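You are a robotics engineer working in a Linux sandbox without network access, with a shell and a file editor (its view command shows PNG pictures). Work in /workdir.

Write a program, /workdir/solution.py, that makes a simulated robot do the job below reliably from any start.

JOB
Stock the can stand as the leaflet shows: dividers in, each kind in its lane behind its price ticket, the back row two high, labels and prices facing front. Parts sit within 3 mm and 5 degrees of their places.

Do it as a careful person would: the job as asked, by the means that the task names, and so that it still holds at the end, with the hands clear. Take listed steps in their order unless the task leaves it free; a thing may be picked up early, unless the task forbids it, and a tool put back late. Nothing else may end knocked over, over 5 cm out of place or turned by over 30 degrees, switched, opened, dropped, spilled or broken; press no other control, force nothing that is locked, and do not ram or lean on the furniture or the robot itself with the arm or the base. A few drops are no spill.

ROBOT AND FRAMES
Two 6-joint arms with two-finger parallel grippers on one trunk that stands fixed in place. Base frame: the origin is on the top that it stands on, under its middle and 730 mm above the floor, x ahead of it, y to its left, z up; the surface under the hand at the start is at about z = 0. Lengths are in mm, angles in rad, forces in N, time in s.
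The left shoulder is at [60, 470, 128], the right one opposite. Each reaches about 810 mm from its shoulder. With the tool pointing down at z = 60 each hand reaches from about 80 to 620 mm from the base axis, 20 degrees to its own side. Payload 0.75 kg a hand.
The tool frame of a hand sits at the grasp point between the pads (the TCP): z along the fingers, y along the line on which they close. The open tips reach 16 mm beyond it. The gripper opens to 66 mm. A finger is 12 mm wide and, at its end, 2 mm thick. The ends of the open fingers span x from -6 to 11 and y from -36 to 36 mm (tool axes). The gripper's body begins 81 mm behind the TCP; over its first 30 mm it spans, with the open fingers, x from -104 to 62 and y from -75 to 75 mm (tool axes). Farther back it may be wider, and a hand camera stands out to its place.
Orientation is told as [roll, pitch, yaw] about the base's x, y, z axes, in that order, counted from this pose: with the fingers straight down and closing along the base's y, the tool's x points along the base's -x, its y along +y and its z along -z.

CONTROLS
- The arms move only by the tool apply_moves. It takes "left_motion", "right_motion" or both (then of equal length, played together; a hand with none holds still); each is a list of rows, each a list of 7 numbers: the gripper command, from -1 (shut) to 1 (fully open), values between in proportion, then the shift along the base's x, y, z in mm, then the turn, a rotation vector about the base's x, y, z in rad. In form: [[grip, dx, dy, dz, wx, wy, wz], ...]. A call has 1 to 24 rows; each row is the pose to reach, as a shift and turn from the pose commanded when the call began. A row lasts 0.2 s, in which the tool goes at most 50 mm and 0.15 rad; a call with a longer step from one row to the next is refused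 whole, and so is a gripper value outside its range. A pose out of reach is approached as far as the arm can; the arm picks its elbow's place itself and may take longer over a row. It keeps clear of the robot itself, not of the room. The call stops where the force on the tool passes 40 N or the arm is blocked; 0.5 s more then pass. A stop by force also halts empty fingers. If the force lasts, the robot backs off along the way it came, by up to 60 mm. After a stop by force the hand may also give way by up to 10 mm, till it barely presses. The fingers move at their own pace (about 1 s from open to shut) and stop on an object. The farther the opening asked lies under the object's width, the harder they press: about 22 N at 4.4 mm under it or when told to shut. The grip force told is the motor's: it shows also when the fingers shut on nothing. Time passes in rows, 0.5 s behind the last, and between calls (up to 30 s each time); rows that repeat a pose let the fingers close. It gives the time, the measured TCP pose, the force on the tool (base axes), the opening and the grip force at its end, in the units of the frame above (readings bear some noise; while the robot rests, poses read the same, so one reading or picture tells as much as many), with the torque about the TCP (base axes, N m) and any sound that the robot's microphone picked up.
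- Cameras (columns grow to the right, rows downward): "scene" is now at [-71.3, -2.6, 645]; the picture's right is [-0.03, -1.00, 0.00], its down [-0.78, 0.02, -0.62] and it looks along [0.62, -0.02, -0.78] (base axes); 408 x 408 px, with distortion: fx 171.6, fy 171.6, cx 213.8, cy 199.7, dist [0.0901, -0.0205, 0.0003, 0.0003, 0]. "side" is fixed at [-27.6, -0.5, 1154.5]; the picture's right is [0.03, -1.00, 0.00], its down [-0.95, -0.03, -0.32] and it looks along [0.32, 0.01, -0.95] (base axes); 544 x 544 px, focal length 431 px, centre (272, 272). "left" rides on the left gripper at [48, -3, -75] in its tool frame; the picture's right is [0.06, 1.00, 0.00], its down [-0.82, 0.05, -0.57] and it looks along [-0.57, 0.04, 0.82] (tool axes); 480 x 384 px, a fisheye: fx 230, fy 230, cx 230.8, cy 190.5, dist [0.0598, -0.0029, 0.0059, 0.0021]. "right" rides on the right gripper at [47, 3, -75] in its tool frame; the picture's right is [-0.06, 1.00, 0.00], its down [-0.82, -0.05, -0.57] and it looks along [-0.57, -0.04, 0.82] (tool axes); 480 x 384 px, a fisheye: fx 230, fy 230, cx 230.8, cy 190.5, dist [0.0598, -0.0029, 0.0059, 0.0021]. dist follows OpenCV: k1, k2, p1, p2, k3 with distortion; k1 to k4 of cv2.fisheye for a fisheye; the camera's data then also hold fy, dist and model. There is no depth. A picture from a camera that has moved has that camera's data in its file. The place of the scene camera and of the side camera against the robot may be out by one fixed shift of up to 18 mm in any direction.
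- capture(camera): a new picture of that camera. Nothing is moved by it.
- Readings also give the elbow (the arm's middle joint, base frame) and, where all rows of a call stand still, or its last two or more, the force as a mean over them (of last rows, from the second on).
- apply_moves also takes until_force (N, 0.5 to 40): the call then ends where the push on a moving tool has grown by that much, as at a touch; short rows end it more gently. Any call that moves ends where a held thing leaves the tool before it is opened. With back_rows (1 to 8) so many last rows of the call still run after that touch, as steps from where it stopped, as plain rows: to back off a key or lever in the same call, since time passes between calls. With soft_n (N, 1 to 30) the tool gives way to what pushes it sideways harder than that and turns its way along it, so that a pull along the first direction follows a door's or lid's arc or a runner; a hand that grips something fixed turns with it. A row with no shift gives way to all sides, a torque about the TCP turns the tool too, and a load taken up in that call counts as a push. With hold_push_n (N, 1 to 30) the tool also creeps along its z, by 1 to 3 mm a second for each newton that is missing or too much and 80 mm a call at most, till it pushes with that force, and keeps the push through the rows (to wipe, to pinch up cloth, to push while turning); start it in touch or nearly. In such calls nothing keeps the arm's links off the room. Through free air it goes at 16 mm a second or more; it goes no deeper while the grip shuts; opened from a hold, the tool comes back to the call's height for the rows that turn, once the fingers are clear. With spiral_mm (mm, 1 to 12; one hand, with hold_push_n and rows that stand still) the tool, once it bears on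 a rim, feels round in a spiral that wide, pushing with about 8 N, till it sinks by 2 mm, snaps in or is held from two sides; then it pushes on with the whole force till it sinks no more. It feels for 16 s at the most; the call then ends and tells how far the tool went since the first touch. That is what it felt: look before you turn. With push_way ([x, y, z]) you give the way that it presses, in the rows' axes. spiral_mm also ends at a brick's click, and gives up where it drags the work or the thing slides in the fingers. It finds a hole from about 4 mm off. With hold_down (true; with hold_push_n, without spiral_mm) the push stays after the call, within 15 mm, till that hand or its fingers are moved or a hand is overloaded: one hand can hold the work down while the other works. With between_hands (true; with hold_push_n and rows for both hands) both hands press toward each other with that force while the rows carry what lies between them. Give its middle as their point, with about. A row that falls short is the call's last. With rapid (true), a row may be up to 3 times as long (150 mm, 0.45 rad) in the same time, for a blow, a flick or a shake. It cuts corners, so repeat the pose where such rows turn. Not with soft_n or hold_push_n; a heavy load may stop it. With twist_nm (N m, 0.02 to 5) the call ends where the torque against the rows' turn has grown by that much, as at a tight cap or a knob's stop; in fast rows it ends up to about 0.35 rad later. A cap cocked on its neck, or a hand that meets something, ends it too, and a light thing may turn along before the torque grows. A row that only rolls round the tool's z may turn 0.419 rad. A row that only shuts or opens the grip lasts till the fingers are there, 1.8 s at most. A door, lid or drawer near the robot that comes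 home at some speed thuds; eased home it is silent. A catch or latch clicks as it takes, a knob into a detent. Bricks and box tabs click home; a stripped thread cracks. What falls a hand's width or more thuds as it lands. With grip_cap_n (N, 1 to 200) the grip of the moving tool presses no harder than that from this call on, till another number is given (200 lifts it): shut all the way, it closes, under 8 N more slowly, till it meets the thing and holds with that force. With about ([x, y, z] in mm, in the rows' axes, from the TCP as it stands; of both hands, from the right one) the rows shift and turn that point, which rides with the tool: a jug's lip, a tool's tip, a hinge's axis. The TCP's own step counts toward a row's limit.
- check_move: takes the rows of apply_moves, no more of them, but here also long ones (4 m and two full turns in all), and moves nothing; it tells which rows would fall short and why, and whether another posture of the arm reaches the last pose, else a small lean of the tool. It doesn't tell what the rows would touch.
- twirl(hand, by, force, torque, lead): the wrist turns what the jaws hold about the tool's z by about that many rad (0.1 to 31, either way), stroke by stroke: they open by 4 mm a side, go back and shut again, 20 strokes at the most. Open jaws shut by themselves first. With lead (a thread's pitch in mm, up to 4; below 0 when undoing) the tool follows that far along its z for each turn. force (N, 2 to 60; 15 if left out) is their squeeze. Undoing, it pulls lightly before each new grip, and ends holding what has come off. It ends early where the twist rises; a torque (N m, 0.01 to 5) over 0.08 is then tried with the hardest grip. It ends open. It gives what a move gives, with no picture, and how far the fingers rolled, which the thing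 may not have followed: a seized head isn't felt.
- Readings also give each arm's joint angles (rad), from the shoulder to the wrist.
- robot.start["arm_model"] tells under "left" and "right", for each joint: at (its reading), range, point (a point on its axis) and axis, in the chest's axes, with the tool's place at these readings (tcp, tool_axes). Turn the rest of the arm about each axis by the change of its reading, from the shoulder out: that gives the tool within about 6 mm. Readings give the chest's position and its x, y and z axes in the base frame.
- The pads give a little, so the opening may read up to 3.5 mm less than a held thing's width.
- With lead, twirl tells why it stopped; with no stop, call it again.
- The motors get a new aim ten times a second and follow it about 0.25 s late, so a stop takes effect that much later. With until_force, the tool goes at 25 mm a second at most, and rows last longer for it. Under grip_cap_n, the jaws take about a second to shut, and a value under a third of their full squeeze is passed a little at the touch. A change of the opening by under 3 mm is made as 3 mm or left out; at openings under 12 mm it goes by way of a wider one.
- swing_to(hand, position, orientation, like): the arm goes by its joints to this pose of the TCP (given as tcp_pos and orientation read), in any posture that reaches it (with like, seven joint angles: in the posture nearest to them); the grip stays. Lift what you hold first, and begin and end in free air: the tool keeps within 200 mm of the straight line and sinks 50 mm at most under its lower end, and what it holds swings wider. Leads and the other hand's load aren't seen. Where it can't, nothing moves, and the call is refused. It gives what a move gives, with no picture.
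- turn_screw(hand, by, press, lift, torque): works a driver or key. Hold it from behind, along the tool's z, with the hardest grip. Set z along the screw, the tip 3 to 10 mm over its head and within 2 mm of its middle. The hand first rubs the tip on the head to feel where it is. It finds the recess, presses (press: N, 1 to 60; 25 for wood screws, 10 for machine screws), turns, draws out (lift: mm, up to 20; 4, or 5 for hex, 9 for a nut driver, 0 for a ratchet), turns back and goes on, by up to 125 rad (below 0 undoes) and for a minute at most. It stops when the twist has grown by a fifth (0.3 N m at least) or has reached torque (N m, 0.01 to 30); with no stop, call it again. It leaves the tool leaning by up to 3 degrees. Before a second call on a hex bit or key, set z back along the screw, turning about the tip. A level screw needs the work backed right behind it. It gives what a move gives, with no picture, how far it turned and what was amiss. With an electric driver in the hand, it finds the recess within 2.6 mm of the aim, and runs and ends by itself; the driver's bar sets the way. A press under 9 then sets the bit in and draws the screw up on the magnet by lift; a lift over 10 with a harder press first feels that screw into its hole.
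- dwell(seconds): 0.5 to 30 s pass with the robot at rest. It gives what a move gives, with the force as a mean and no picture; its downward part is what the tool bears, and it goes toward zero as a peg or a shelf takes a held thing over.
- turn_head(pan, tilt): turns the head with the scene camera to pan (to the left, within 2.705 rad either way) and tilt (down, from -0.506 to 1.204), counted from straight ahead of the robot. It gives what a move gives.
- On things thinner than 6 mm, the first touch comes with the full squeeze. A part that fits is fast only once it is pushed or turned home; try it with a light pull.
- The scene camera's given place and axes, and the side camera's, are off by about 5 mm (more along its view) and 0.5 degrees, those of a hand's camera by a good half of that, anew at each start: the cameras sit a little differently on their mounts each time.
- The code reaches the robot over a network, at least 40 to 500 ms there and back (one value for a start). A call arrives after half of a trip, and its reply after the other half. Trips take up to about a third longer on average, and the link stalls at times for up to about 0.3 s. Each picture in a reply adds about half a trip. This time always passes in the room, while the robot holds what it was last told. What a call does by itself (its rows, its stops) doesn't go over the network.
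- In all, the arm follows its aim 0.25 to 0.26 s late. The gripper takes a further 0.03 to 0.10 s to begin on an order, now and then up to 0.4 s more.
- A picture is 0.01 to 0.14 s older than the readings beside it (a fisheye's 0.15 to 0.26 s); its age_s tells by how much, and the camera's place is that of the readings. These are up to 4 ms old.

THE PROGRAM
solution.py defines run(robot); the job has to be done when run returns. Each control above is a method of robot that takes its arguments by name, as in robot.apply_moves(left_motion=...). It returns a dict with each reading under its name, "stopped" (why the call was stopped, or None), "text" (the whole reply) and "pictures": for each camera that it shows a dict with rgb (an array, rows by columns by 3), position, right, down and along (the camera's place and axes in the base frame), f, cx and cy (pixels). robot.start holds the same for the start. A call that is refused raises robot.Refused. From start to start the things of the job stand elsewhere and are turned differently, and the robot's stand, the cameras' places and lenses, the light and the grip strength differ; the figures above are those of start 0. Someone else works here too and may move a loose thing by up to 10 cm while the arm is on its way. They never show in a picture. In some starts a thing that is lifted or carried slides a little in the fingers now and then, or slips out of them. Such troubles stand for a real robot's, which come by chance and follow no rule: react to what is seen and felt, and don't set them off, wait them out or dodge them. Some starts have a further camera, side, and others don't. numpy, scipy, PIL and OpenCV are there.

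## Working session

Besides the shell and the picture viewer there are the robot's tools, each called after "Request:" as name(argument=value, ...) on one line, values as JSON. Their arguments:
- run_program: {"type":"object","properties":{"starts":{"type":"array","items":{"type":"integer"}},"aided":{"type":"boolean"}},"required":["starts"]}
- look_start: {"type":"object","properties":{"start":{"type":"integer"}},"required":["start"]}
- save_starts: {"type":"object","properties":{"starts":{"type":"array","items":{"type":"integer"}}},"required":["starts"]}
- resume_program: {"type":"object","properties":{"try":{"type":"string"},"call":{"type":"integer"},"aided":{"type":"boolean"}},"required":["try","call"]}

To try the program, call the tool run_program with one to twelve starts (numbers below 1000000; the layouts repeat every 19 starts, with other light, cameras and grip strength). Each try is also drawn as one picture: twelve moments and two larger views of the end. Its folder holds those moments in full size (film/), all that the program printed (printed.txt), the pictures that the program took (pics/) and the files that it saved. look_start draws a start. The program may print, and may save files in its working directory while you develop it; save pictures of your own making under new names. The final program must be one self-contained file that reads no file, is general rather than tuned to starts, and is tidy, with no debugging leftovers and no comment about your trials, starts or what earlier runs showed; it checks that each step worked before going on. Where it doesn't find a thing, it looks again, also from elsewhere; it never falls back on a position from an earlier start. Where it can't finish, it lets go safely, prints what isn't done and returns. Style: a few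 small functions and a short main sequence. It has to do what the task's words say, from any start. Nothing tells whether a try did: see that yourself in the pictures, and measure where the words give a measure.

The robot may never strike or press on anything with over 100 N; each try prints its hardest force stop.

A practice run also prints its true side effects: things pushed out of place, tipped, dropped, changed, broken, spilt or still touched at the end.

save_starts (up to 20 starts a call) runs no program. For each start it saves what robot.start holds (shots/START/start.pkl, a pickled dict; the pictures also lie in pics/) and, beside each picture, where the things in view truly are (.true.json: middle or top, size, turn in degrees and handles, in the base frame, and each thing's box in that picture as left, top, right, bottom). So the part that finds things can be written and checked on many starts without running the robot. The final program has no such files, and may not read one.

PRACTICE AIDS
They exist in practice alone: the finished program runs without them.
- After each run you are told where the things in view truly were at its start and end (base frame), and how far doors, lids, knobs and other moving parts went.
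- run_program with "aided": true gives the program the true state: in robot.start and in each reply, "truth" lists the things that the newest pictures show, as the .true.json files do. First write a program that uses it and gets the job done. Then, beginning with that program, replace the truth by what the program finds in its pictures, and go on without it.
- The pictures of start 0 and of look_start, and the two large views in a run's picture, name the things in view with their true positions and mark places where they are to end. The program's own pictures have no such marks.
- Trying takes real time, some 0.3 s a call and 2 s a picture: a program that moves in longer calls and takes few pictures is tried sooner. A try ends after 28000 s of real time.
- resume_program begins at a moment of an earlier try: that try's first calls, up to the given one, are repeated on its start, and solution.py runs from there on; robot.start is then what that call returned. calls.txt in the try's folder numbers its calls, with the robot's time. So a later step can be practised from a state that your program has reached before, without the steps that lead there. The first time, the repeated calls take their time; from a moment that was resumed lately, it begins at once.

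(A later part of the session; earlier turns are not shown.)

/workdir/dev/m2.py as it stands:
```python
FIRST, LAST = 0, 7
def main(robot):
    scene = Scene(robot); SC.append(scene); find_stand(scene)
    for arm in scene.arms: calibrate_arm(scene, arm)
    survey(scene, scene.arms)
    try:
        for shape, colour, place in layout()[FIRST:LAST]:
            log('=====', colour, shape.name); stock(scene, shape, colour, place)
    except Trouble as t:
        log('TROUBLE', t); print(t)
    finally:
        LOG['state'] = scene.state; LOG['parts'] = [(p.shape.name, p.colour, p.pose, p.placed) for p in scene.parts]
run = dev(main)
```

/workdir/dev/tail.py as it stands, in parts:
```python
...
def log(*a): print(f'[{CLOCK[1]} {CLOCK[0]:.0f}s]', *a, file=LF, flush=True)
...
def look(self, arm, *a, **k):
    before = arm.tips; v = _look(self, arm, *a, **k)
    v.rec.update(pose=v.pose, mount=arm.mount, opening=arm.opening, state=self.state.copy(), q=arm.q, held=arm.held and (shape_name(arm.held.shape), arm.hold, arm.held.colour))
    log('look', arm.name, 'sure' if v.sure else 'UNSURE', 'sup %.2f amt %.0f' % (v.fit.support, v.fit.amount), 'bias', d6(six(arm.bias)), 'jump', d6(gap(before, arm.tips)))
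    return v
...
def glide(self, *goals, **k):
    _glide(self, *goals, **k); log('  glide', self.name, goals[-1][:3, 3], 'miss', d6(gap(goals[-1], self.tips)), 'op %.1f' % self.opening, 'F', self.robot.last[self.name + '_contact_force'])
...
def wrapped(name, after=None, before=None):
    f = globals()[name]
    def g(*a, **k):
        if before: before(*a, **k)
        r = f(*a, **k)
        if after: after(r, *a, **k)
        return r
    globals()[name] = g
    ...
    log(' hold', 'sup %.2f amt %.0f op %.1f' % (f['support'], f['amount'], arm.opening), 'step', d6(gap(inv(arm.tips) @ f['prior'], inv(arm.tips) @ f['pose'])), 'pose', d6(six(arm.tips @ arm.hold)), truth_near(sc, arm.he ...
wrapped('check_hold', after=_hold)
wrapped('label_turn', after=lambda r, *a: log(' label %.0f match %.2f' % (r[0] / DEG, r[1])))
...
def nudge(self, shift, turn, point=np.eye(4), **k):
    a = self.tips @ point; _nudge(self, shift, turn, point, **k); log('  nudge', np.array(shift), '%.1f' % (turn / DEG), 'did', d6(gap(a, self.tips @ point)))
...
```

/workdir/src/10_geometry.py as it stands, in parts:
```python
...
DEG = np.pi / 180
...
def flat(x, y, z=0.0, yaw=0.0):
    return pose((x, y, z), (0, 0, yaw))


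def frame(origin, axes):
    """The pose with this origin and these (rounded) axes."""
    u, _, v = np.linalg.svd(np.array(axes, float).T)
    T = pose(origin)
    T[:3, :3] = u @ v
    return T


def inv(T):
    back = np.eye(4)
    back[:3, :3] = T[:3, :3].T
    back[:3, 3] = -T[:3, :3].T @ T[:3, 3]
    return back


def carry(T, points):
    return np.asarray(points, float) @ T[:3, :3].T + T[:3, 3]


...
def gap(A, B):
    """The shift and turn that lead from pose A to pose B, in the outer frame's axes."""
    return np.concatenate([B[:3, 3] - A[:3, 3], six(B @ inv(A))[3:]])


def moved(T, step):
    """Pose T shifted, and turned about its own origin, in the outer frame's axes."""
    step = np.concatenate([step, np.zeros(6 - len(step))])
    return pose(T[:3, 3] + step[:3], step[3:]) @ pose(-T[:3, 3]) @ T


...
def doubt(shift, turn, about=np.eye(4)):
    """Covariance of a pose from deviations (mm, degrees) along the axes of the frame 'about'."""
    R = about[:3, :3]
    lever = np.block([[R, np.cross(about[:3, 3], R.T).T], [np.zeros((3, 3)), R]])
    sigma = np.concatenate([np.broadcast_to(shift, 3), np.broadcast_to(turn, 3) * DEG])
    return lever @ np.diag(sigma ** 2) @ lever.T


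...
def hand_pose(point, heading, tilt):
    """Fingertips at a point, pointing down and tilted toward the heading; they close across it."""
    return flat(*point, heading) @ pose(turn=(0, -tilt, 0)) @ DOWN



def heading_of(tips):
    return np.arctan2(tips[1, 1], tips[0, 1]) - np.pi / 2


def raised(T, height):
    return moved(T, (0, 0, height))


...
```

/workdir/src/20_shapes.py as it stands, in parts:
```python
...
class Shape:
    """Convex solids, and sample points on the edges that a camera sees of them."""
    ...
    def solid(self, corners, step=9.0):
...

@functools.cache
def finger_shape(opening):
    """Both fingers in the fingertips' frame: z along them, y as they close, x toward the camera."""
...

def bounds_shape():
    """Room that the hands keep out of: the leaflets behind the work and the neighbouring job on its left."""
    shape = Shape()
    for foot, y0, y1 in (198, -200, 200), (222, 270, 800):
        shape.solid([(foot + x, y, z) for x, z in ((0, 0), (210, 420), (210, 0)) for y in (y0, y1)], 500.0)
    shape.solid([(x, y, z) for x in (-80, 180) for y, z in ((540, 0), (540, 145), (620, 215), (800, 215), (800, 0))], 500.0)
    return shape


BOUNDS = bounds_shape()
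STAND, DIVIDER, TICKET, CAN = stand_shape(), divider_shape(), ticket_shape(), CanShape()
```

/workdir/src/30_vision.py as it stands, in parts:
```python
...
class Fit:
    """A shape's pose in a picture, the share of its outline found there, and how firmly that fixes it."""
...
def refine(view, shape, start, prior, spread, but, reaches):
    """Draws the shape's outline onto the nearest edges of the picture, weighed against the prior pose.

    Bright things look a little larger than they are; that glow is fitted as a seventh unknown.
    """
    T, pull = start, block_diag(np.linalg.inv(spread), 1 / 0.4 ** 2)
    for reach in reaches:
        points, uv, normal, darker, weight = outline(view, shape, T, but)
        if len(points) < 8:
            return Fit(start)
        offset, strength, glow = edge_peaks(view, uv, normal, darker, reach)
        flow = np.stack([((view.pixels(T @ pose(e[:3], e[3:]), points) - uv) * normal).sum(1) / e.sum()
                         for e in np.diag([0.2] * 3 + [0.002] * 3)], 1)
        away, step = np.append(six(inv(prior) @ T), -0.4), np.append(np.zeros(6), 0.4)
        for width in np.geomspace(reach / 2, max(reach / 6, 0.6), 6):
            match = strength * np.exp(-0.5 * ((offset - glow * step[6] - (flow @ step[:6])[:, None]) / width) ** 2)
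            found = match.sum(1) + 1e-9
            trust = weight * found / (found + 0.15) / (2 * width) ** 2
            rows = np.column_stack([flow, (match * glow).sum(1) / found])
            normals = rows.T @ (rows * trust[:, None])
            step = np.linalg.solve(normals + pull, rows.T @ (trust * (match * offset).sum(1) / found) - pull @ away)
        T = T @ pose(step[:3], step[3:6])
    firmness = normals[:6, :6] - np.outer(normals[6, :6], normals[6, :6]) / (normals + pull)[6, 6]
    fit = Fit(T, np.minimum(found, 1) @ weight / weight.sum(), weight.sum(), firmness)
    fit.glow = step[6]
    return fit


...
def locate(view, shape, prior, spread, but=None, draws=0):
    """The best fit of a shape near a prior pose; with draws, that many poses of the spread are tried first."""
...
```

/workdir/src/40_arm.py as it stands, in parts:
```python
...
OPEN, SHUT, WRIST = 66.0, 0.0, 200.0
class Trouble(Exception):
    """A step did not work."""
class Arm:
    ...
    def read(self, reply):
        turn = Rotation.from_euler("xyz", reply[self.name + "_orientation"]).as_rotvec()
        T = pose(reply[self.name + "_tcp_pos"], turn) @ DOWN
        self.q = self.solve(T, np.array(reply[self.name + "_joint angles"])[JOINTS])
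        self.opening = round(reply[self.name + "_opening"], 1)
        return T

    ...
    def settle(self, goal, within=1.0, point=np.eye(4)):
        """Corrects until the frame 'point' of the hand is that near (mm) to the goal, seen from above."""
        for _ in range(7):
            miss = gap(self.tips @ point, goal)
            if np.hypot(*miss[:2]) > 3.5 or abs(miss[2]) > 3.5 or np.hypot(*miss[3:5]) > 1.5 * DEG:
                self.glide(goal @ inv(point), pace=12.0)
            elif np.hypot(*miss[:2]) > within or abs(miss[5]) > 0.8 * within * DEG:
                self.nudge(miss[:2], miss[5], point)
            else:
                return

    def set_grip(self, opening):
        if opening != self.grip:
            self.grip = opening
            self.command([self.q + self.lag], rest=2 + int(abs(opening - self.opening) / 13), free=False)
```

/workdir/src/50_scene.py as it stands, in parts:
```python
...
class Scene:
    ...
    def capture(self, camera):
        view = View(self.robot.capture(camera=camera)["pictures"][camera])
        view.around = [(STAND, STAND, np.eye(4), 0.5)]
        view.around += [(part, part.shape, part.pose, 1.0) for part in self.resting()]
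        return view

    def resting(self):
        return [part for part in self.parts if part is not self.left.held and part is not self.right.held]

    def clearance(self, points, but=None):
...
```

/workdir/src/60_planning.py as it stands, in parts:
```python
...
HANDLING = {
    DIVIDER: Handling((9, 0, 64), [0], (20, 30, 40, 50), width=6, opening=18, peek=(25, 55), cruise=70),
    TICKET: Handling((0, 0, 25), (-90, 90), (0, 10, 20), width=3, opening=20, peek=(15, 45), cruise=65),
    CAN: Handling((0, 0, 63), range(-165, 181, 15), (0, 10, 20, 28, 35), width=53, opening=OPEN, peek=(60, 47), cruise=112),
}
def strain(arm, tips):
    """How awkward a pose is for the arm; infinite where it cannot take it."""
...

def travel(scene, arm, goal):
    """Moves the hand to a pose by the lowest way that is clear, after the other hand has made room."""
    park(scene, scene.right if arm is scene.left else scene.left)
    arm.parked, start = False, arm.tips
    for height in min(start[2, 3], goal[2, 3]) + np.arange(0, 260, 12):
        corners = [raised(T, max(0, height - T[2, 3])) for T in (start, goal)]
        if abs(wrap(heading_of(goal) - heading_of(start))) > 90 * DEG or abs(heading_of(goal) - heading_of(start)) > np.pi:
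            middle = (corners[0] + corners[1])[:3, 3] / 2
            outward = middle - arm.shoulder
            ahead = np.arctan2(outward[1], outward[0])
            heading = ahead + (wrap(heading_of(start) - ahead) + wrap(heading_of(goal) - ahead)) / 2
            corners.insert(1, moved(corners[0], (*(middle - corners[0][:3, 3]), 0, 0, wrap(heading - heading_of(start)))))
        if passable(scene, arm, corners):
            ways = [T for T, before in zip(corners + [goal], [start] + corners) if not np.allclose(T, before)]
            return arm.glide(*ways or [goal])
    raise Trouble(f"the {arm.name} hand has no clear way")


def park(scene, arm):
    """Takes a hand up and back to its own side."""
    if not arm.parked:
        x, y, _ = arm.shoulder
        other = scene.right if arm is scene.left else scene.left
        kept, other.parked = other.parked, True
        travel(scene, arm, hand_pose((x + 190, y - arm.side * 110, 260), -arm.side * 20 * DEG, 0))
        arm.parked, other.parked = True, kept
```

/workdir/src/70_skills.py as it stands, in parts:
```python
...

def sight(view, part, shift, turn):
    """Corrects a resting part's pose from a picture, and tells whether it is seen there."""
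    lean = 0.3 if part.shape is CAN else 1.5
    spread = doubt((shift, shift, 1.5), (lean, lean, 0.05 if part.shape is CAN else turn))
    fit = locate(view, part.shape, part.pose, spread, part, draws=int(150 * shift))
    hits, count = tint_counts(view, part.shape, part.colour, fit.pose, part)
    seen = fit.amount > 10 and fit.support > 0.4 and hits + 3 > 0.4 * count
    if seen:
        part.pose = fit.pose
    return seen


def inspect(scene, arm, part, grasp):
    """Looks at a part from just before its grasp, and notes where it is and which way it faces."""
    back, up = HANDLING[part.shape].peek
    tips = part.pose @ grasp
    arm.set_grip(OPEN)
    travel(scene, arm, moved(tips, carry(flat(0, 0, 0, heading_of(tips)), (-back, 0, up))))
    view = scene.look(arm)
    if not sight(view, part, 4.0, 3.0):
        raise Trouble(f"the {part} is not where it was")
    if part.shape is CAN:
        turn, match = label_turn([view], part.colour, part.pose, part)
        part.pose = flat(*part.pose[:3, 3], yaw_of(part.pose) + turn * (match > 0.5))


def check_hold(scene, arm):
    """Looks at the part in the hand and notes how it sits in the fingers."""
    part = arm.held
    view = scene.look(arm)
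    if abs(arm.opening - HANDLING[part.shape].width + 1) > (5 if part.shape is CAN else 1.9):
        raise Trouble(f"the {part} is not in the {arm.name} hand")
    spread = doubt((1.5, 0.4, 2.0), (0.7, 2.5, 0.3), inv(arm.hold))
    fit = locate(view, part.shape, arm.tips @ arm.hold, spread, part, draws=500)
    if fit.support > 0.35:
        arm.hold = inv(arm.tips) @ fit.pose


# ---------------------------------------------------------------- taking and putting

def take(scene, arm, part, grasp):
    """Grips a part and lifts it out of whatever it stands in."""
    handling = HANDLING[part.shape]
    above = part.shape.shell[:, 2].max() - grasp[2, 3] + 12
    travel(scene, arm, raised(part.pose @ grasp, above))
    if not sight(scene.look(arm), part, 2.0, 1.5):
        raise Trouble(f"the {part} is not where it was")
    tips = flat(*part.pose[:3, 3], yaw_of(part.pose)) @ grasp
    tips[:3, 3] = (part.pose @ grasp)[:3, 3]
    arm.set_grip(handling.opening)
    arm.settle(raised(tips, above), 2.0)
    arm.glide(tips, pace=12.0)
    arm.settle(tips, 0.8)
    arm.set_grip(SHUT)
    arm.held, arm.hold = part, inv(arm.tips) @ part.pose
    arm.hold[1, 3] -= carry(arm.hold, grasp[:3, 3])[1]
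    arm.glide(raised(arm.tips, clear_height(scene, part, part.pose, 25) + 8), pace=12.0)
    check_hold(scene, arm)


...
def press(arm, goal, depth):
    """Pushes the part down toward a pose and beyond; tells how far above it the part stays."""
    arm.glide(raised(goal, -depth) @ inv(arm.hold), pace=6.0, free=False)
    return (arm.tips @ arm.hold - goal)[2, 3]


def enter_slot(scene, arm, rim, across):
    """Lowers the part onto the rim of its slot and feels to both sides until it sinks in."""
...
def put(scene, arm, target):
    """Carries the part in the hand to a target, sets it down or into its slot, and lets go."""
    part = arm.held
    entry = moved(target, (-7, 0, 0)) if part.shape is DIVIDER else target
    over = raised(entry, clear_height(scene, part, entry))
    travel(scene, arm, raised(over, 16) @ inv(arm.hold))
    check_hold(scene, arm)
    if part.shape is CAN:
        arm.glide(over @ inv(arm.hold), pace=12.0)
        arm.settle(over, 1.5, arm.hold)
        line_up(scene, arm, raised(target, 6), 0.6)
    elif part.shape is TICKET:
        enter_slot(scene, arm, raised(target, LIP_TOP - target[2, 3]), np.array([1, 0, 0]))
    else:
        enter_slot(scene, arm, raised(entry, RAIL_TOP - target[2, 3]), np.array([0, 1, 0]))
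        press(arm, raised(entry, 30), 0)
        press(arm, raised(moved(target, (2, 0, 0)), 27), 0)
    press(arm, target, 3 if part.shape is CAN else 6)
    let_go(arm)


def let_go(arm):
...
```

```bash
cd /workdir && python3 - <<'E'
p='/workdir/src/30_vision.py'; s=open(p).read()
s=s.replace('''    fit = Fit(T, np.minimum(found, 1) @ weight / weight.sum(), weight.sum(), firmness)
    fit.glow = step[6]
    return fit
''','''    return Fit(T, np.minimum(found, 1) @ weight / weight.sum(), weight.sum(), firmness)
''').replace("-0.4), np.append(np.zeros(6), 0.4)","-0.15), np.append(np.zeros(6), 0.15)")
open(p,'w').write(s)

p='/workdir/src/40_arm.py'; s=open(p).read()
a=s.index("        for _ in range(7):\n            miss"); b=s.index("    def set_grip")
s=s[:a]+'''        glides = 0
        for _ in range(7):
            miss = gap(self.tips @ point, goal)
            if np.hypot(*miss[:2]) > 3.5 or abs(miss[2]) > 3.5 or np.hypot(*miss[3:5]) > 1.5 * DEG:
                glides += 1
                if glides > 3:
                    raise Trouble(f"the {self.name} hand does not get to where it is sent")
                self.glide(goal @ inv(point), pace=12.0)
            elif np.hypot(*miss[:2]) > within or abs(miss[5]) > 0.8 * within * DEG:
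                self.nudge(miss[:2], miss[5], point)
            else:
                return

'''+s[b:]
open(p,'w').write(s)

p='/workdir/src/50_scene.py'; s=open(p).read()
s=s.replace('''    def resting(self):''','''    def other(self, arm):
        return self.right if arm is self.left else self.left

    def resting(self):''')
s=s.replace('''        view.around += [(part, part.shape, part.pose, 1.0) for part in self.resting()]
''','''        view.around += [(part, part.shape, part.pose, 1.0) for part in self.resting()]
        for arm in self.arms:
            if arm.held and arm.name != camera:
                view.around += [(arm, finger_shape(arm.opening), arm.tips, 2.0), (arm, BODY, arm.tips, 0.0)]
                view.around.append((arm.held, arm.held.shape, arm.tips @ arm.hold, 2.0))
''')
open(p,'w').write(s)

p='/workdir/src/20_shapes.py'; s=open(p).read()
a=s.index("@functools.cache\ndef hand_points"); b=s.index("def bounds_shape")
s=s[:a]+'''def body_shape():
    """The gripper's body and its camera, in the fingertips' frame."""
    shape = Shape()
    for xs, ys, zs in ((-107, 59), (-75, 75), (-96, -130)), ((30, 60), (-24, 24), (-83, -130)):
        shape.solid(list(itertools.product(xs, ys, zs)), 25.0)
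    return shape


def hand_points(opening):
    return np.concatenate([finger_shape(opening).shell, BODY.shell])


'''+s[b:]
s=s.replace("BOUNDS = bounds_shape()","BODY, BOUNDS = body_shape(), bounds_shape()")
open(p,'w').write(s)

p='/workdir/src/60_planning.py'; s=open(p).read()
s=s.replace("peek=(25, 55)","peek=(60, 45, 55)").replace("peek=(15, 45)","peek=(15, 40, 45)").replace("peek=(60, 47)","peek=(60, 0, 47)")
s=s.replace('''def travel(scene, arm, goal):
    """Moves the hand to a pose by the lowest way that is clear, after the other hand has made room."""
    park(scene, scene.right if arm is scene.left else scene.left)
    arm.parked''','''def route(scene, arm, goal):
    """Moves the hand to a pose by the lowest way that is clear."""
    arm.parked''')
a=s.index("def park(")
s=s[:a]+'''def park(scene, arm):
    """Takes a hand up and back to its own side."""
    if not arm.parked:
        x, y, _ = arm.shoulder
        route(scene, arm, hand_pose((x + 190, y - arm.side * 110, 260), -arm.side * 20 * DEG, 0))
        arm.parked = True


def travel(scene, arm, goal):
    park(scene, scene.other(arm))
    route(scene, arm, goal)
'''
open(p,'w').write(s)

p='/workdir/src/70_skills.py'; s=open(p).read()
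s=s.replace('''def sight(view, part, shift, turn):
    """Corrects a resting part's pose from a picture, and tells whether it is seen there."""
    lean = 0.3 if part.shape is CAN else 1.5
    spread = doubt((shift, shift, 1.5), (lean, lean, 0.05 if part.shape is CAN else turn))
''','''def sight(view, part, shift, height, turn):
    """Corrects a resting part's pose from a picture, and tells whether it is seen there."""
    turns = {CAN: (0.3, 0.3, 0.05), DIVIDER: (1.5, 0.4 * height, turn), TICKET: (0.8 * height, 2.0, turn)}
    spread = doubt((shift, shift, height), turns[part.shape])
''')
s=s.replace('''def inspect(scene, arm, part, grasp):''','''def inspect(scene, arm, part, grasp, height=0.7):''')
s=s.replace('''    back, up = HANDLING[part.shape].peek
    tips = part.pose @ grasp
    arm.set_grip(OPEN)
    travel(scene, arm, moved(tips, carry(flat(0, 0, 0, heading_of(tips)), (-back, 0, up))))
    view = scene.look(arm)
    if not sight(view, part, 4.0, 3.0):''','''    back, aside, up = HANDLING[part.shape].peek
    tips = part.pose @ grasp
    level = flat(*tips[:3, 3], heading_of(tips))
    point = carry(level, (-back, aside * np.sign(carry(inv(level), arm.shoulder)[1]), up))
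    upright = hand_pose(point, heading_of(tips), 12 * DEG)
    arm.set_grip(OPEN)
    travel(scene, arm, upright if part.shape is DIVIDER and strain(arm, upright) < 3 else moved(tips, point - tips[:3, 3]))
    view = scene.look(arm)
    if not sight(view, part, 4.0, height, 3.0):''')
s=s.replace("part, 2.0, 1.5):","part, 1.5, 0.5, 1.5):")
s=s.replace('''    spread = doubt((1.5, 0.4, 2.0), (0.7, 2.5, 0.3), inv(arm.hold))
''','''    sway = 0.1 if part.shape is DIVIDER else 1.0
    spread = doubt((1.5 * sway, 0.4, 2.0 * sway), (0.7, 2.5 * sway, 0.3), inv(arm.hold))
''')
s=s.replace('''# ---------------------------------------------------------------- taking and putting
''','''def watch(scene, arm):
    """Has the other hand see how the part sits lengthwise, which the holding hand's own camera cannot."""
    helper, part = scene.other(arm), arm.held
    if helper.parked:
        helper.set_grip(OPEN)
        route(scene, helper, hand_pose((50, arm.tips[1, 3] + helper.side * 205, 160), -helper.side * 80 * DEG, 25 * DEG))
    spread = doubt((3.0, 0.1, 3.0), (0.05, 5.0, 0.05), inv(arm.hold))
    fit = locate(scene.look(helper), part.shape, arm.tips @ arm.hold, spread, part, draws=1500)
    if fit.support > 0.35:
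        arm.hold = inv(arm.tips) @ fit.pose


# ---------------------------------------------------------------- taking and putting
''')
s=s.replace('''    travel(scene, arm, raised(over, 16) @ inv(arm.hold))
    check_hold(scene, arm)
''','''    travel(scene, arm, raised(over, 45 if part.shape is DIVIDER else 16) @ inv(arm.hold))
    check_hold(scene, arm)
''')
s=s.replace('''    else:
        enter_slot(scene, arm, raised(entry''','''    else:
        watch(scene, arm)
        arm.settle(raised(over, 40), 2.0, arm.hold)
        enter_slot(scene, arm, raised(entry''')
s=s.replace('''    press(arm, target, 3 if part.shape is CAN else 6)
''','''    press(arm, target, 3 if part.shape is CAN else 6)
    if part.shape is DIVIDER:
        watch(scene, arm)
''')
open(p,'w').write(s)
p='/workdir/src/80_job.py'; s=open(p).read()
s=s.replace('''        inspect(scene, arm, part, grasp)
        chosen''','''        inspect(scene, arm, part, grasp, 2.0)
        chosen''')
open(p,'w').write(s)
p='/workdir/dev/tail.py'; s=open(p).read()
s=s.replace("wrapped('check_hold', after=_hold)","wrapped('check_hold', after=_hold); wrapped('watch', after=_hold, before=lambda *a: log('WATCH'))")
open(p,'w').write(s)
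E
sed -i 's/    v.around=\[((k,i),SH\[s\],P,g) if s!=.STAND. else (STAND,STAND,P,g) for i,(s,P,g,k) in enumerate(rec\[.around.\])\]/    v.around=[((k,i),SH[s],P,g) if s!="STAND" else (STAND,STAND,P,g) for i,(s,P,g,k) in enumerate(rec["around"]) if s in SH]/' load.py; grep -n "v.around=" load.py; ./build.sh dev/m2.py
```

```text
17:    v.around=[((k,i),SH[s],P,g) if s!="STAND" else (STAND,STAND,P,g) for i,(s,P,g,k) in enumerate(rec["around"]) if s in SH]
```

Request:
run_program(starts=[1,14], aided=true)

```text
start 1: the program ran to its end; ended at 451 s after 233 calls; force stops 0; side effects: none; picture: runs/010_start1/film.png
truly, at the start (base frame, mm): divider middle [371.0, 228.0, 52.0], turned -79.0 degrees; divider middle [377.0, 201.0, 52.0], turned -79.0 degrees; divider middle [382.0, 173.0, 52.0], turned -79.0 degrees; blue price ticket middle [284.0, -231.0, 27.0], turned -102.0 degrees; yellow price ticket middle [206.0, -214.0, 27.0], turned -102.0 degrees; red price ticket middle [323.0, -239.0, 27.0], turned -102.0 degrees; green price ticket middle [245.0, -223.0, 27.0], turned -102.0 degrees; herring can middle [249.0, 425.0, 48.0], turned -63.0 degrees; pineapple can middle [241.0, -489.0, 48.0], turned -50.0 degrees; tomato paste can middle [322.0, 333.0, 48.0], turned -95.0 degrees; baked beans can middle [323.0, -480.0, 48.0], turned -107.0 degrees; herring can middle [405.0, 324.0, 48.0], turned -145.0 degrees; pineapple can middle [396.0, -388.0, 48.0], turned -96.0 degrees; tomato paste can middle [331.0, 416.0, 48.0], turned -106.0 degrees; baked beans can middle [406.0, -470.0, 48.0], turned -133.0 degrees; herring can middle [414.0, 406.0, 48.0], turned -146.0 degrees
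truly, at the end (base frame, mm): divider middle [388.0, -97.0, 53.0], turned -90.0 degrees; divider middle [388.0, -30.0, 53.0], turned -90.0 degrees; divider middle [388.0, 38.0, 53.0], turned -90.0 degrees; blue price ticket middle [307.0, 73.0, 41.0], turned -90.0 degrees; yellow price ticket middle [204.0, -214.0, 27.0], turned -102.0 degrees; red price ticket middle [322.0, -239.0, 27.0], turned -102.0 degrees; green price ticket middle [244.0, -222.0, 27.0], turned -102.0 degrees; herring can middle [249.0, 425.0, 48.0], turned -63.0 degrees; pineapple can middle [241.0, -489.0, 48.0], turned -50.0 degrees; tomato paste can middle [322.0, 333.0, 48.0], turned -95.0 degrees; baked beans can middle [323.0, -480.0, 48.0], turned -107.0 degrees; herring can middle [405.0, 324.0, 48.0], turned -145.0 degrees; pineapple can middle [396.0, -388.0, 48.0], turned -96.0 degrees; tomato paste can middle [331.0, 416.0, 48.0], turned -106.0 degrees; baked beans can middle [406.0, -470.0, 48.0], turned -133.0 degrees; herring can middle [414.0, 406.0, 48.0], turned -146.0 degrees
the blue ticket is not where it was

start 14: the program ran to its end; ended at 236 s after 144 calls; force stops 0; side effects: cs divider is still touched; picture: runs/010_start14/film.png
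truly, at the start (base frame, mm): divider middle [351.0, 214.0, 52.0], turned -86.0 degrees; divider middle [354.0, 186.0, 52.0], turned -86.0 degrees; divider middle [356.0, 158.0, 52.0], turned -86.0 degrees; blue price ticket middle [393.0, -260.0, 27.0], turned -108.0 degrees; yellow price ticket middle [317.0, -236.0, 27.0], turned -108.0 degrees; red price ticket middle [432.0, -273.0, 27.0], turned -108.0 degrees; green price ticket middle [355.0, -248.0, 27.0], turned -108.0 degrees; herring can middle [247.0, 422.0, 48.0], turned -60.0 degrees; pineapple can middle [273.0, -455.0, 48.0], turned -56.0 degrees; tomato paste can middle [325.0, 335.0, 48.0], turned -92.0 degrees; baked beans can middle [356.0, -454.0, 48.0], turned -113.0 degrees; herring can middle [408.0, 330.0, 48.0], turned -142.0 degrees; pineapple can middle [438.0, -371.0, 48.0], turned -103.0 degrees; tomato paste can middle [330.0, 418.0, 48.0], turned -103.0 degrees; baked beans can middle [439.0, -454.0, 48.0], turned -140.0 degrees; herring can middle [413.0, 413.0, 48.0], turned -143.0 degrees
truly, at the end (base frame, mm): divider middle [382.0, -98.0, 106.0], turned -89.0 degrees; divider middle [354.0, 187.0, 52.0], turned -86.0 degrees; divider middle [356.0, 159.0, 52.0], turned -86.0 degrees; blue price ticket middle [393.0, -260.0, 27.0], turned -108.0 degrees; yellow price ticket middle [317.0, -236.0, 27.0], turned -108.0 degrees; red price ticket middle [432.0, -273.0, 27.0], turned -108.0 degrees; green price ticket middle [355.0, -248.0, 27.0], turned -108.0 degrees; herring can middle [247.0, 422.0, 48.0], turned -60.0 degrees; pineapple can middle [273.0, -455.0, 48.0], turned -56.0 degrees; tomato paste can middle [325.0, 335.0, 48.0], turned -92.0 degrees; baked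 beans can middle [356.0, -454.0, 48.0], turned -113.0 degrees; herring can middle [408.0, 330.0, 48.0], turned -142.0 degrees; pineapple can middle [438.0, -371.0, 48.0], turned -103.0 degrees; tomato paste can middle [330.0, 418.0, 48.0], turned -103.0 degrees; baked beans can middle [439.0, -454.0, 48.0], turned -140.0 degrees; herring can middle [413.0, 413.0, 48.0], turned -143.0 degrees
the white divider did not go into its slot
```

```bash
cd /workdir && cat build.sh && wc -l src/*.py dev/*.py && ls runs
```

```text
#!/bin/bash
# build.sh [dev main files]: no argument = final program
cd /workdir; cat src/*.py > core.py
if [ $# = 0 ]; then cp core.py solution.py; else cat core.py dev/tail.py "$@" > solution.py; fi
python3 -c "import ast;ast.parse(open('/workdir/solution.py').read())" && python3 -c "import core"
  105 src/10_geometry.py
  194 src/20_shapes.py
  153 src/30_vision.py
  112 src/35_finding.py
   23 src/36_inks.py
   38 src/37_labels.py
  157 src/40_arm.py
  105 src/50_scene.py
  111 src/60_planning.py
  161 src/70_skills.py
   38 src/80_job.py
   42 dev/base.py
   18 dev/e1.py
   25 dev/e2.py
   14 dev/e3.py
   12 dev/m1.py
   13 dev/m2.py
   83 dev/tail.py
 1404 total
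002_start1
003_start0
004_start1
004_start11
004_start14
004_start8
005_start1
006_start1
007_start1
007_start9
008_start0
008_start10
008_start14
008_start4
008_start5
008_start7
009_start1
009_start14
010_start1
010_start14
```

```bash
cd /workdir && cat src/10_geometry.py src/20_shapes.py
```

```text
"""Stocks the can stand: dividers, price tickets, back row, front row, top row.

All places are given in the stand's frame: the origin is on the table under the middle of the
stand's front, x points to its back, y to the robot's left, z up. A part's frame has its origin
in the middle of its foot and lies parallel to the stand's when the part is in its place.
"""
import functools
import itertools

import cv2
import numpy as np
from scipy.linalg import block_diag
from scipy.spatial import ConvexHull
from scipy.spatial.transform import Rotation

DEG = np.pi / 180


# ---------------------------------------------------------------- poses

def pose(shift=(0, 0, 0), turn=(0, 0, 0)):
    """A 4 x 4 pose from a shift and a rotation vector."""
    T = np.eye(4)
    T[:3, :3] = cv2.Rodrigues(np.array(turn, float))[0]
    T[:3, 3] = shift
    return T


def flat(x, y, z=0.0, yaw=0.0):
    return pose((x, y, z), (0, 0, yaw))


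def frame(origin, axes):
    """The pose with this origin and these (rounded) axes."""
    u, _, v = np.linalg.svd(np.array(axes, float).T)
    T = pose(origin)
    T[:3, :3] = u @ v
    return T


def inv(T):
    back = np.eye(4)
    back[:3, :3] = T[:3, :3].T
    back[:3, 3] = -T[:3, :3].T @ T[:3, 3]
    return back


def carry(T, points):
    return np.asarray(points, float) @ T[:3, :3].T + T[:3, 3]


def six(T):
    """A pose as shift and rotation vector."""
    return np.concatenate([T[:3, 3], Rotation.from_matrix(T[:3, :3]).as_rotvec()])


def gap(A, B):
    """The shift and turn that lead from pose A to pose B, in the outer frame's axes."""
    return np.concatenate([B[:3, 3] - A[:3, 3], six(B @ inv(A))[3:]])


def moved(T, step):
    """Pose T shifted, and turned about its own origin, in the outer frame's axes."""
    step = np.concatenate([step, np.zeros(6 - len(step))])
    return pose(T[:3, 3] + step[:3], step[3:]) @ pose(-T[:3, 3]) @ T


def yaw_of(T):
    return np.arctan2(T[1, 0] - T[0, 1], T[0, 0] + T[1, 1])


def wrap(angle):
    return (angle + np.pi) % (2 * np.pi) - np.pi


def doubt(shift, turn, about=np.eye(4)):
    """Covariance of a pose from deviations (mm, degrees) along the axes of the frame 'about'."""
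    R = about[:3, :3]
    lever = np.block([[R, np.cross(about[:3, 3], R.T).T], [np.zeros((3, 3)), R]])
    sigma = np.concatenate([np.broadcast_to(shift, 3), np.broadcast_to(turn, 3) * DEG])
    return lever @ np.diag(sigma ** 2) @ lever.T


DOWN = np.diag([-1.0, 1.0, -1.0, 1.0])


def hand_pose(point, heading, tilt):
    """Fingertips at a point, pointing down and tilted toward the heading; they close across it."""
    return flat(*point, heading) @ pose(turn=(0, -tilt, 0)) @ DOWN



def heading_of(tips):
    return np.arctan2(tips[1, 1], tips[0, 1]) - np.pi / 2


def raised(T, height):
    return moved(T, (0, 0, height))


def between(A, B, pace):
    """Poses on the straight way from A to B, about 'pace' mm apart."""
    step = gap(A, B)
    count = int(max(np.linalg.norm(step[:3]) / pace, np.linalg.norm(step[3:]) / 0.12)) + 1
    return [moved(A, step * (i + 1) / count) for i in range(count)]

# ---------------------------------------------------------------- shapes of the things

PITCH, LIP_BACK, RAIL_FRONT, RAIL_BACK, WALL_FRONT, WALL_BACK = 68.2, 20.3, 82.4, 100.3, 162.6, 174.9
LIP_TOP, FRONT_FLOOR, RAIL_TOP, BACK_FLOOR, WALL_TOP = 27.1, 17.4, 60.6, 52.9, 100.1
INNER, OUTER, TICKET_SLOT = 132.7, 142.0, 10.2
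CAN_RADIUS, CAN_HEIGHT, TICKET_HEIGHT = 26.5, 88.0, 40.0
DIVIDER_SIDE = [(-70, 0), (70, 0), (70, 90), (24.5, 90), (-70, 40)]


class Shape:
    """Convex solids, and sample points on the edges that a camera sees of them."""

    def __init__(self, name=""):
        self.name, self.solids = name, []
        self.samples, self.shell, self.core = np.zeros((0, 3, 3)), np.zeros((0, 3)), np.zeros((0, 3))

    def solid(self, corners, step=9.0):
        hull = ConvexHull(np.array(corners, float))
        self.solids.append(np.unique(hull.equations.round(6), axis=0))
        for i, j in {tuple(sorted(pair)) for face in hull.simplices for pair in itertools.combinations(face, 2)}:
            a, b = hull.points[[i, j]]
            self.shell = np.concatenate([self.shell, np.linspace(a, b, int(np.linalg.norm(b - a) / step) + 2)])
        self.shell = self.shell[np.unique((self.shell / 3).round(), axis=0, return_index=True)[1]]
        self.middle = (self.shell.min(0) + self.shell.max(0)) / 2
        self.radius = np.linalg.norm(self.shell - self.middle, axis=1).max()

    def prism(self, side, y0, y1):
        self.solid([(x, y, z) for x, z in side for y in (y0, y1)])

    def box(self, x0, x1, y0, y1, top):
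        self.prism([(x0, 0), (x1, 0), (x1, top), (x0, top)], y0, y1)

    def line(self, *corners, dark=(0, 0, 0), step=4.0, weight=1):
        """Adds edges; 'dark' points to their darker side where that is known."""
        for a, b in itertools.pairwise(np.array(corners, float)):
            length = np.linalg.norm(b - a)
            shares = np.linspace(0, 1, max(1, int(length / step)) + 2)[1:-1]
            rows = [(a + share * (b - a), (b - a) / length * step * weight, dark) for share in shares]
            self.samples = np.concatenate([self.samples, rows])

    def edges(self, eye):
        """The samples (point, step along the edge, darker side) that the shape itself leaves in view."""
        return self.samples[~self.hides(eye, self.samples[:, 0], -0.3)]

    def skin(self, eye):
        """Points at which the shape shows its colour."""
        return self.core

    def distance(self, points):
        """About how far the points lie outside the shape; negative within it."""
        return np.min([(planes[:, :3] @ points.T + planes[:, 3:]).max(0) for planes in self.solids], 0)

    def hides(self, eye, points, grow):
        """Which points lie behind or within the shape, grown by some mm, as seen from the eye."""
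        hit, rays, to_middle = np.zeros(len(points), bool), points - eye, self.middle - eye
        share = np.clip(rays @ to_middle / (rays ** 2).sum(1), 0, 1)
        near = ((share[:, None] * rays - to_middle) ** 2).sum(1) < (self.radius + 3) ** 2
        for planes in self.solids if near.any() else []:
            rate = planes[:, :3] @ rays[near].T
            rate[np.abs(rate) < 1e-9] = 1e-9
            reach = (grow - planes[:, 3] - planes[:, :3] @ eye)[:, None] / rate
            enter = np.where(rate < 0, reach, 0).max(0, initial=0)
            hit[near] |= enter < np.where(rate > 0, reach, 1).min(0, initial=1)
        return hit


class CanShape(Shape):
    """A can: its outline depends on where it is seen from."""

    def __init__(self):
        super().__init__("can")
        self.solid(np.concatenate([self.ring(np.arange(16) * np.pi / 8, z)[:, 0] for z in (0, CAN_HEIGHT)]), 30.0)
        self.heart, self.girth = (0, 0, 55), 27.0

    @staticmethod
    def ring(angles, z, radius=CAN_RADIUS):
        c, s, z = np.broadcast_arrays(np.cos(angles), np.sin(angles), z)
        return np.array([radius * c, radius * s, z, -2 * s, 2 * c] + [0 * z] * 4).T.reshape(-1, 3, 3)

    def skin(self, eye):
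        half = np.arccos(min(1.0, 1.5 * CAN_RADIUS / np.hypot(eye[0], eye[1])))
        turns = np.arctan2(eye[1], eye[0]) + np.arange(-half, half, 0.15)
        return np.concatenate([self.ring(turns, z)[:, 0] for z in (40, 59, 63, 79)])

    def edges(self, eye):
        facing = np.arctan2(eye[1], eye[0])
        half = np.arccos(min(1.0, CAN_RADIUS / np.hypot(eye[0], eye[1])))
        turns = np.linspace(-np.pi, np.pi, 80, endpoint=False)
        front = np.abs(turns) < half
        parts = [self.ring(facing + turns[front], 0.5)]
        parts.append(self.ring(facing + turns[~front if eye[2] > CAN_HEIGHT else front], CAN_HEIGHT - 0.5))
        for side in (-half, half) if half > 0.3 else ():
            parts.append(self.ring(facing + side, np.arange(5, CAN_HEIGHT - 4, 3.0), CAN_RADIUS - 0.5))
            parts[-1][:, 1] = (0, 0, 3)
        return np.concatenate(parts)


def stand_shape():
    shape = Shape()
    shape.box(0, LIP_BACK, -INNER, INNER, LIP_TOP)
    shape.box(WALL_FRONT, WALL_BACK, -INNER, INNER, WALL_TOP)
    for x, z in (0, 0), (0, LIP_TOP), (LIP_BACK, LIP_TOP), (WALL_FRONT, WALL_TOP), (WALL_BACK, WALL_TOP):
        shape.line((x, -INNER, z), (x, INNER, z))
    front = [(LIP_BACK, FRONT_FLOOR), (RAIL_FRONT, FRONT_FLOOR), (RAIL_FRONT, RAIL_TOP), (RAIL_BACK, RAIL_TOP)]
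    back = [(RAIL_BACK, BACK_FLOOR), (WALL_FRONT, BACK_FLOOR)]
    for lane in range(4):
        middle = (1.5 - lane) * PITCH
        right, left = middle - PITCH / 2 + 3.35, middle + PITCH / 2 - 3.35
        for (x0, top), (x1, _) in front[:2], front[2:], back:
            shape.box(x0, x1, right, left, top)
        for x, z in front[1:] + back[1:]:
            shape.line((x, right, z), (x, left, z))
        for y, slot in (right, -int(lane < 3)), (left, int(lane > 0)):
            for steps in front, back:
                shape.line(*[(x, y, z) for x, z in steps], dark=(0, slot, 0))
        for side in -1, 1:
            x, y = TICKET_SLOT + 1.8 * side, middle + 25.9 * side
            shape.line((x, middle - 25.9, LIP_TOP), (x, middle + 25.9, LIP_TOP), dark=(-side, 0, 0))
            shape.line((TICKET_SLOT - 2, y, LIP_TOP), (TICKET_SLOT + 2, y, LIP_TOP), dark=(0, -side, 0))
    wall = [(0.3, 0), (WALL_BACK, 0), (WALL_BACK, WALL_TOP), (129.5, WALL_TOP), (0.3, 45.6)]
    inside = [(WALL_FRONT, BACK_FLOOR), (WALL_FRONT, WALL_TOP)] + wall[3:] + [(0.3, LIP_TOP)]
    for side in -1, 1:
        shape.prism(wall, side * INNER, side * OUTER)
        shape.line(*[(x, side * OUTER, z) for x, z in wall + wall[:1]])
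        shape.line(*[(x, side * INNER, z) for x, z in inside])
    return shape


def divider_shape():
    shape = Shape("divider")
    shape.prism(DIVIDER_SIDE, -3, 3)
    shape.core = np.array([(x, 0, z) for x in range(-60, 61, 12) for z in range(30, min(86, 71 + x // 2), 10)], float)
    shape.heart, shape.girth = (0, 0, 60), 4.0
    for y in -3, 3:
        shape.line(*[(x, y, z) for x, z in [(45, 0)] + DIVIDER_SIDE[1:] + [(-70, 0), (-45, 0)]], step=2.5)
    for x, z in DIVIDER_SIDE[0], DIVIDER_SIDE[2]:
        shape.line((x, -2, z), (x, 2, z), step=1.0, weight=4)
    return shape


def ticket_shape():
    shape = Shape("ticket")
    shape.box(-1.5, 1.5, -25, 25, TICKET_HEIGHT)
    shape.core = np.array([(0, y, z) for y in range(-22, 23, 4) for z in range(18, 39, 5)], float)
    shape.heart, shape.girth = (0, 0, 30), 6.0
    for x in -1.5, 1.5:
        shape.line((x, -25, 0), (x, -25, TICKET_HEIGHT), (x, 25, TICKET_HEIGHT), (x, 25, 0), (x, -25, 0), step=2.0)
    for y, z in itertools.product((-25, 25), (0, TICKET_HEIGHT)):
        shape.line((-1, y, z), (1, y, z), step=0.6, weight=5)
    return shape


@functools.cache
def finger_shape(opening):
    """Both fingers in the fingertips' frame: z along them, y as they close, x toward the camera."""
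    shape = Shape()
    wedge = [(x, y, 0) for x in (-4.8, 4.8) for y in (0, 2.3)]
    wedge += [(x, y, z) for x, z, outer in ((15.5, -53, 25), (9, -69, 30), (-30, -69, 30)) for y in (6.7, outer)]
    root = [(15, -53), (23, -59), (25, -67), (21, -77), (17, -100), (-31, -100), (-31, -69)]
    for side in -1, 1:
        put = np.diag([1.0, side, 1.0, 1.0]) @ pose((0, opening / 2, 0))
        shape.solid(carry(put, wedge))
        shape.solid(carry(put, [(x, y, z) for x, z in root for y in (6.5, 33)]))
        shape.line(*carry(put, [(-30, 6.9, -68.7), (-4.8, -0.1, 0), (4.8, -0.1, 0)]), step=1.5)
        shape.line(*carry(put, [(4.8, 2.3, 0), (12.9, 19.25, -39.75)]), step=1.5)
    shape.edges = lambda eye: shape.samples
    return shape


def body_shape():
    """The gripper's body and its camera, in the fingertips' frame."""
    shape = Shape()
    for xs, ys, zs in ((-107, 59), (-75, 75), (-96, -130)), ((30, 60), (-24, 24), (-83, -130)):
        shape.solid(list(itertools.product(xs, ys, zs)), 25.0)
    return shape


def hand_points(opening):
    return np.concatenate([finger_shape(opening).shell, BODY.shell])


def bounds_shape():
    """Room that the hands keep out of: the leaflets behind the work and the neighbouring job on its left."""
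    shape = Shape()
    for foot, y0, y1 in (198, -200, 200), (222, 270, 800):
        shape.solid([(foot + x, y, z) for x, z in ((0, 0), (210, 420), (210, 0)) for y in (y0, y1)], 500.0)
    shape.solid([(x, y, z) for x in (-80, 180) for y, z in ((540, 0), (540, 145), (620, 215), (800, 215), (800, 0))], 500.0)
    return shape


BODY, BOUNDS = body_shape(), bounds_shape()
STAND, DIVIDER, TICKET, CAN = stand_shape(), divider_shape(), ticket_shape(), CanShape()
```

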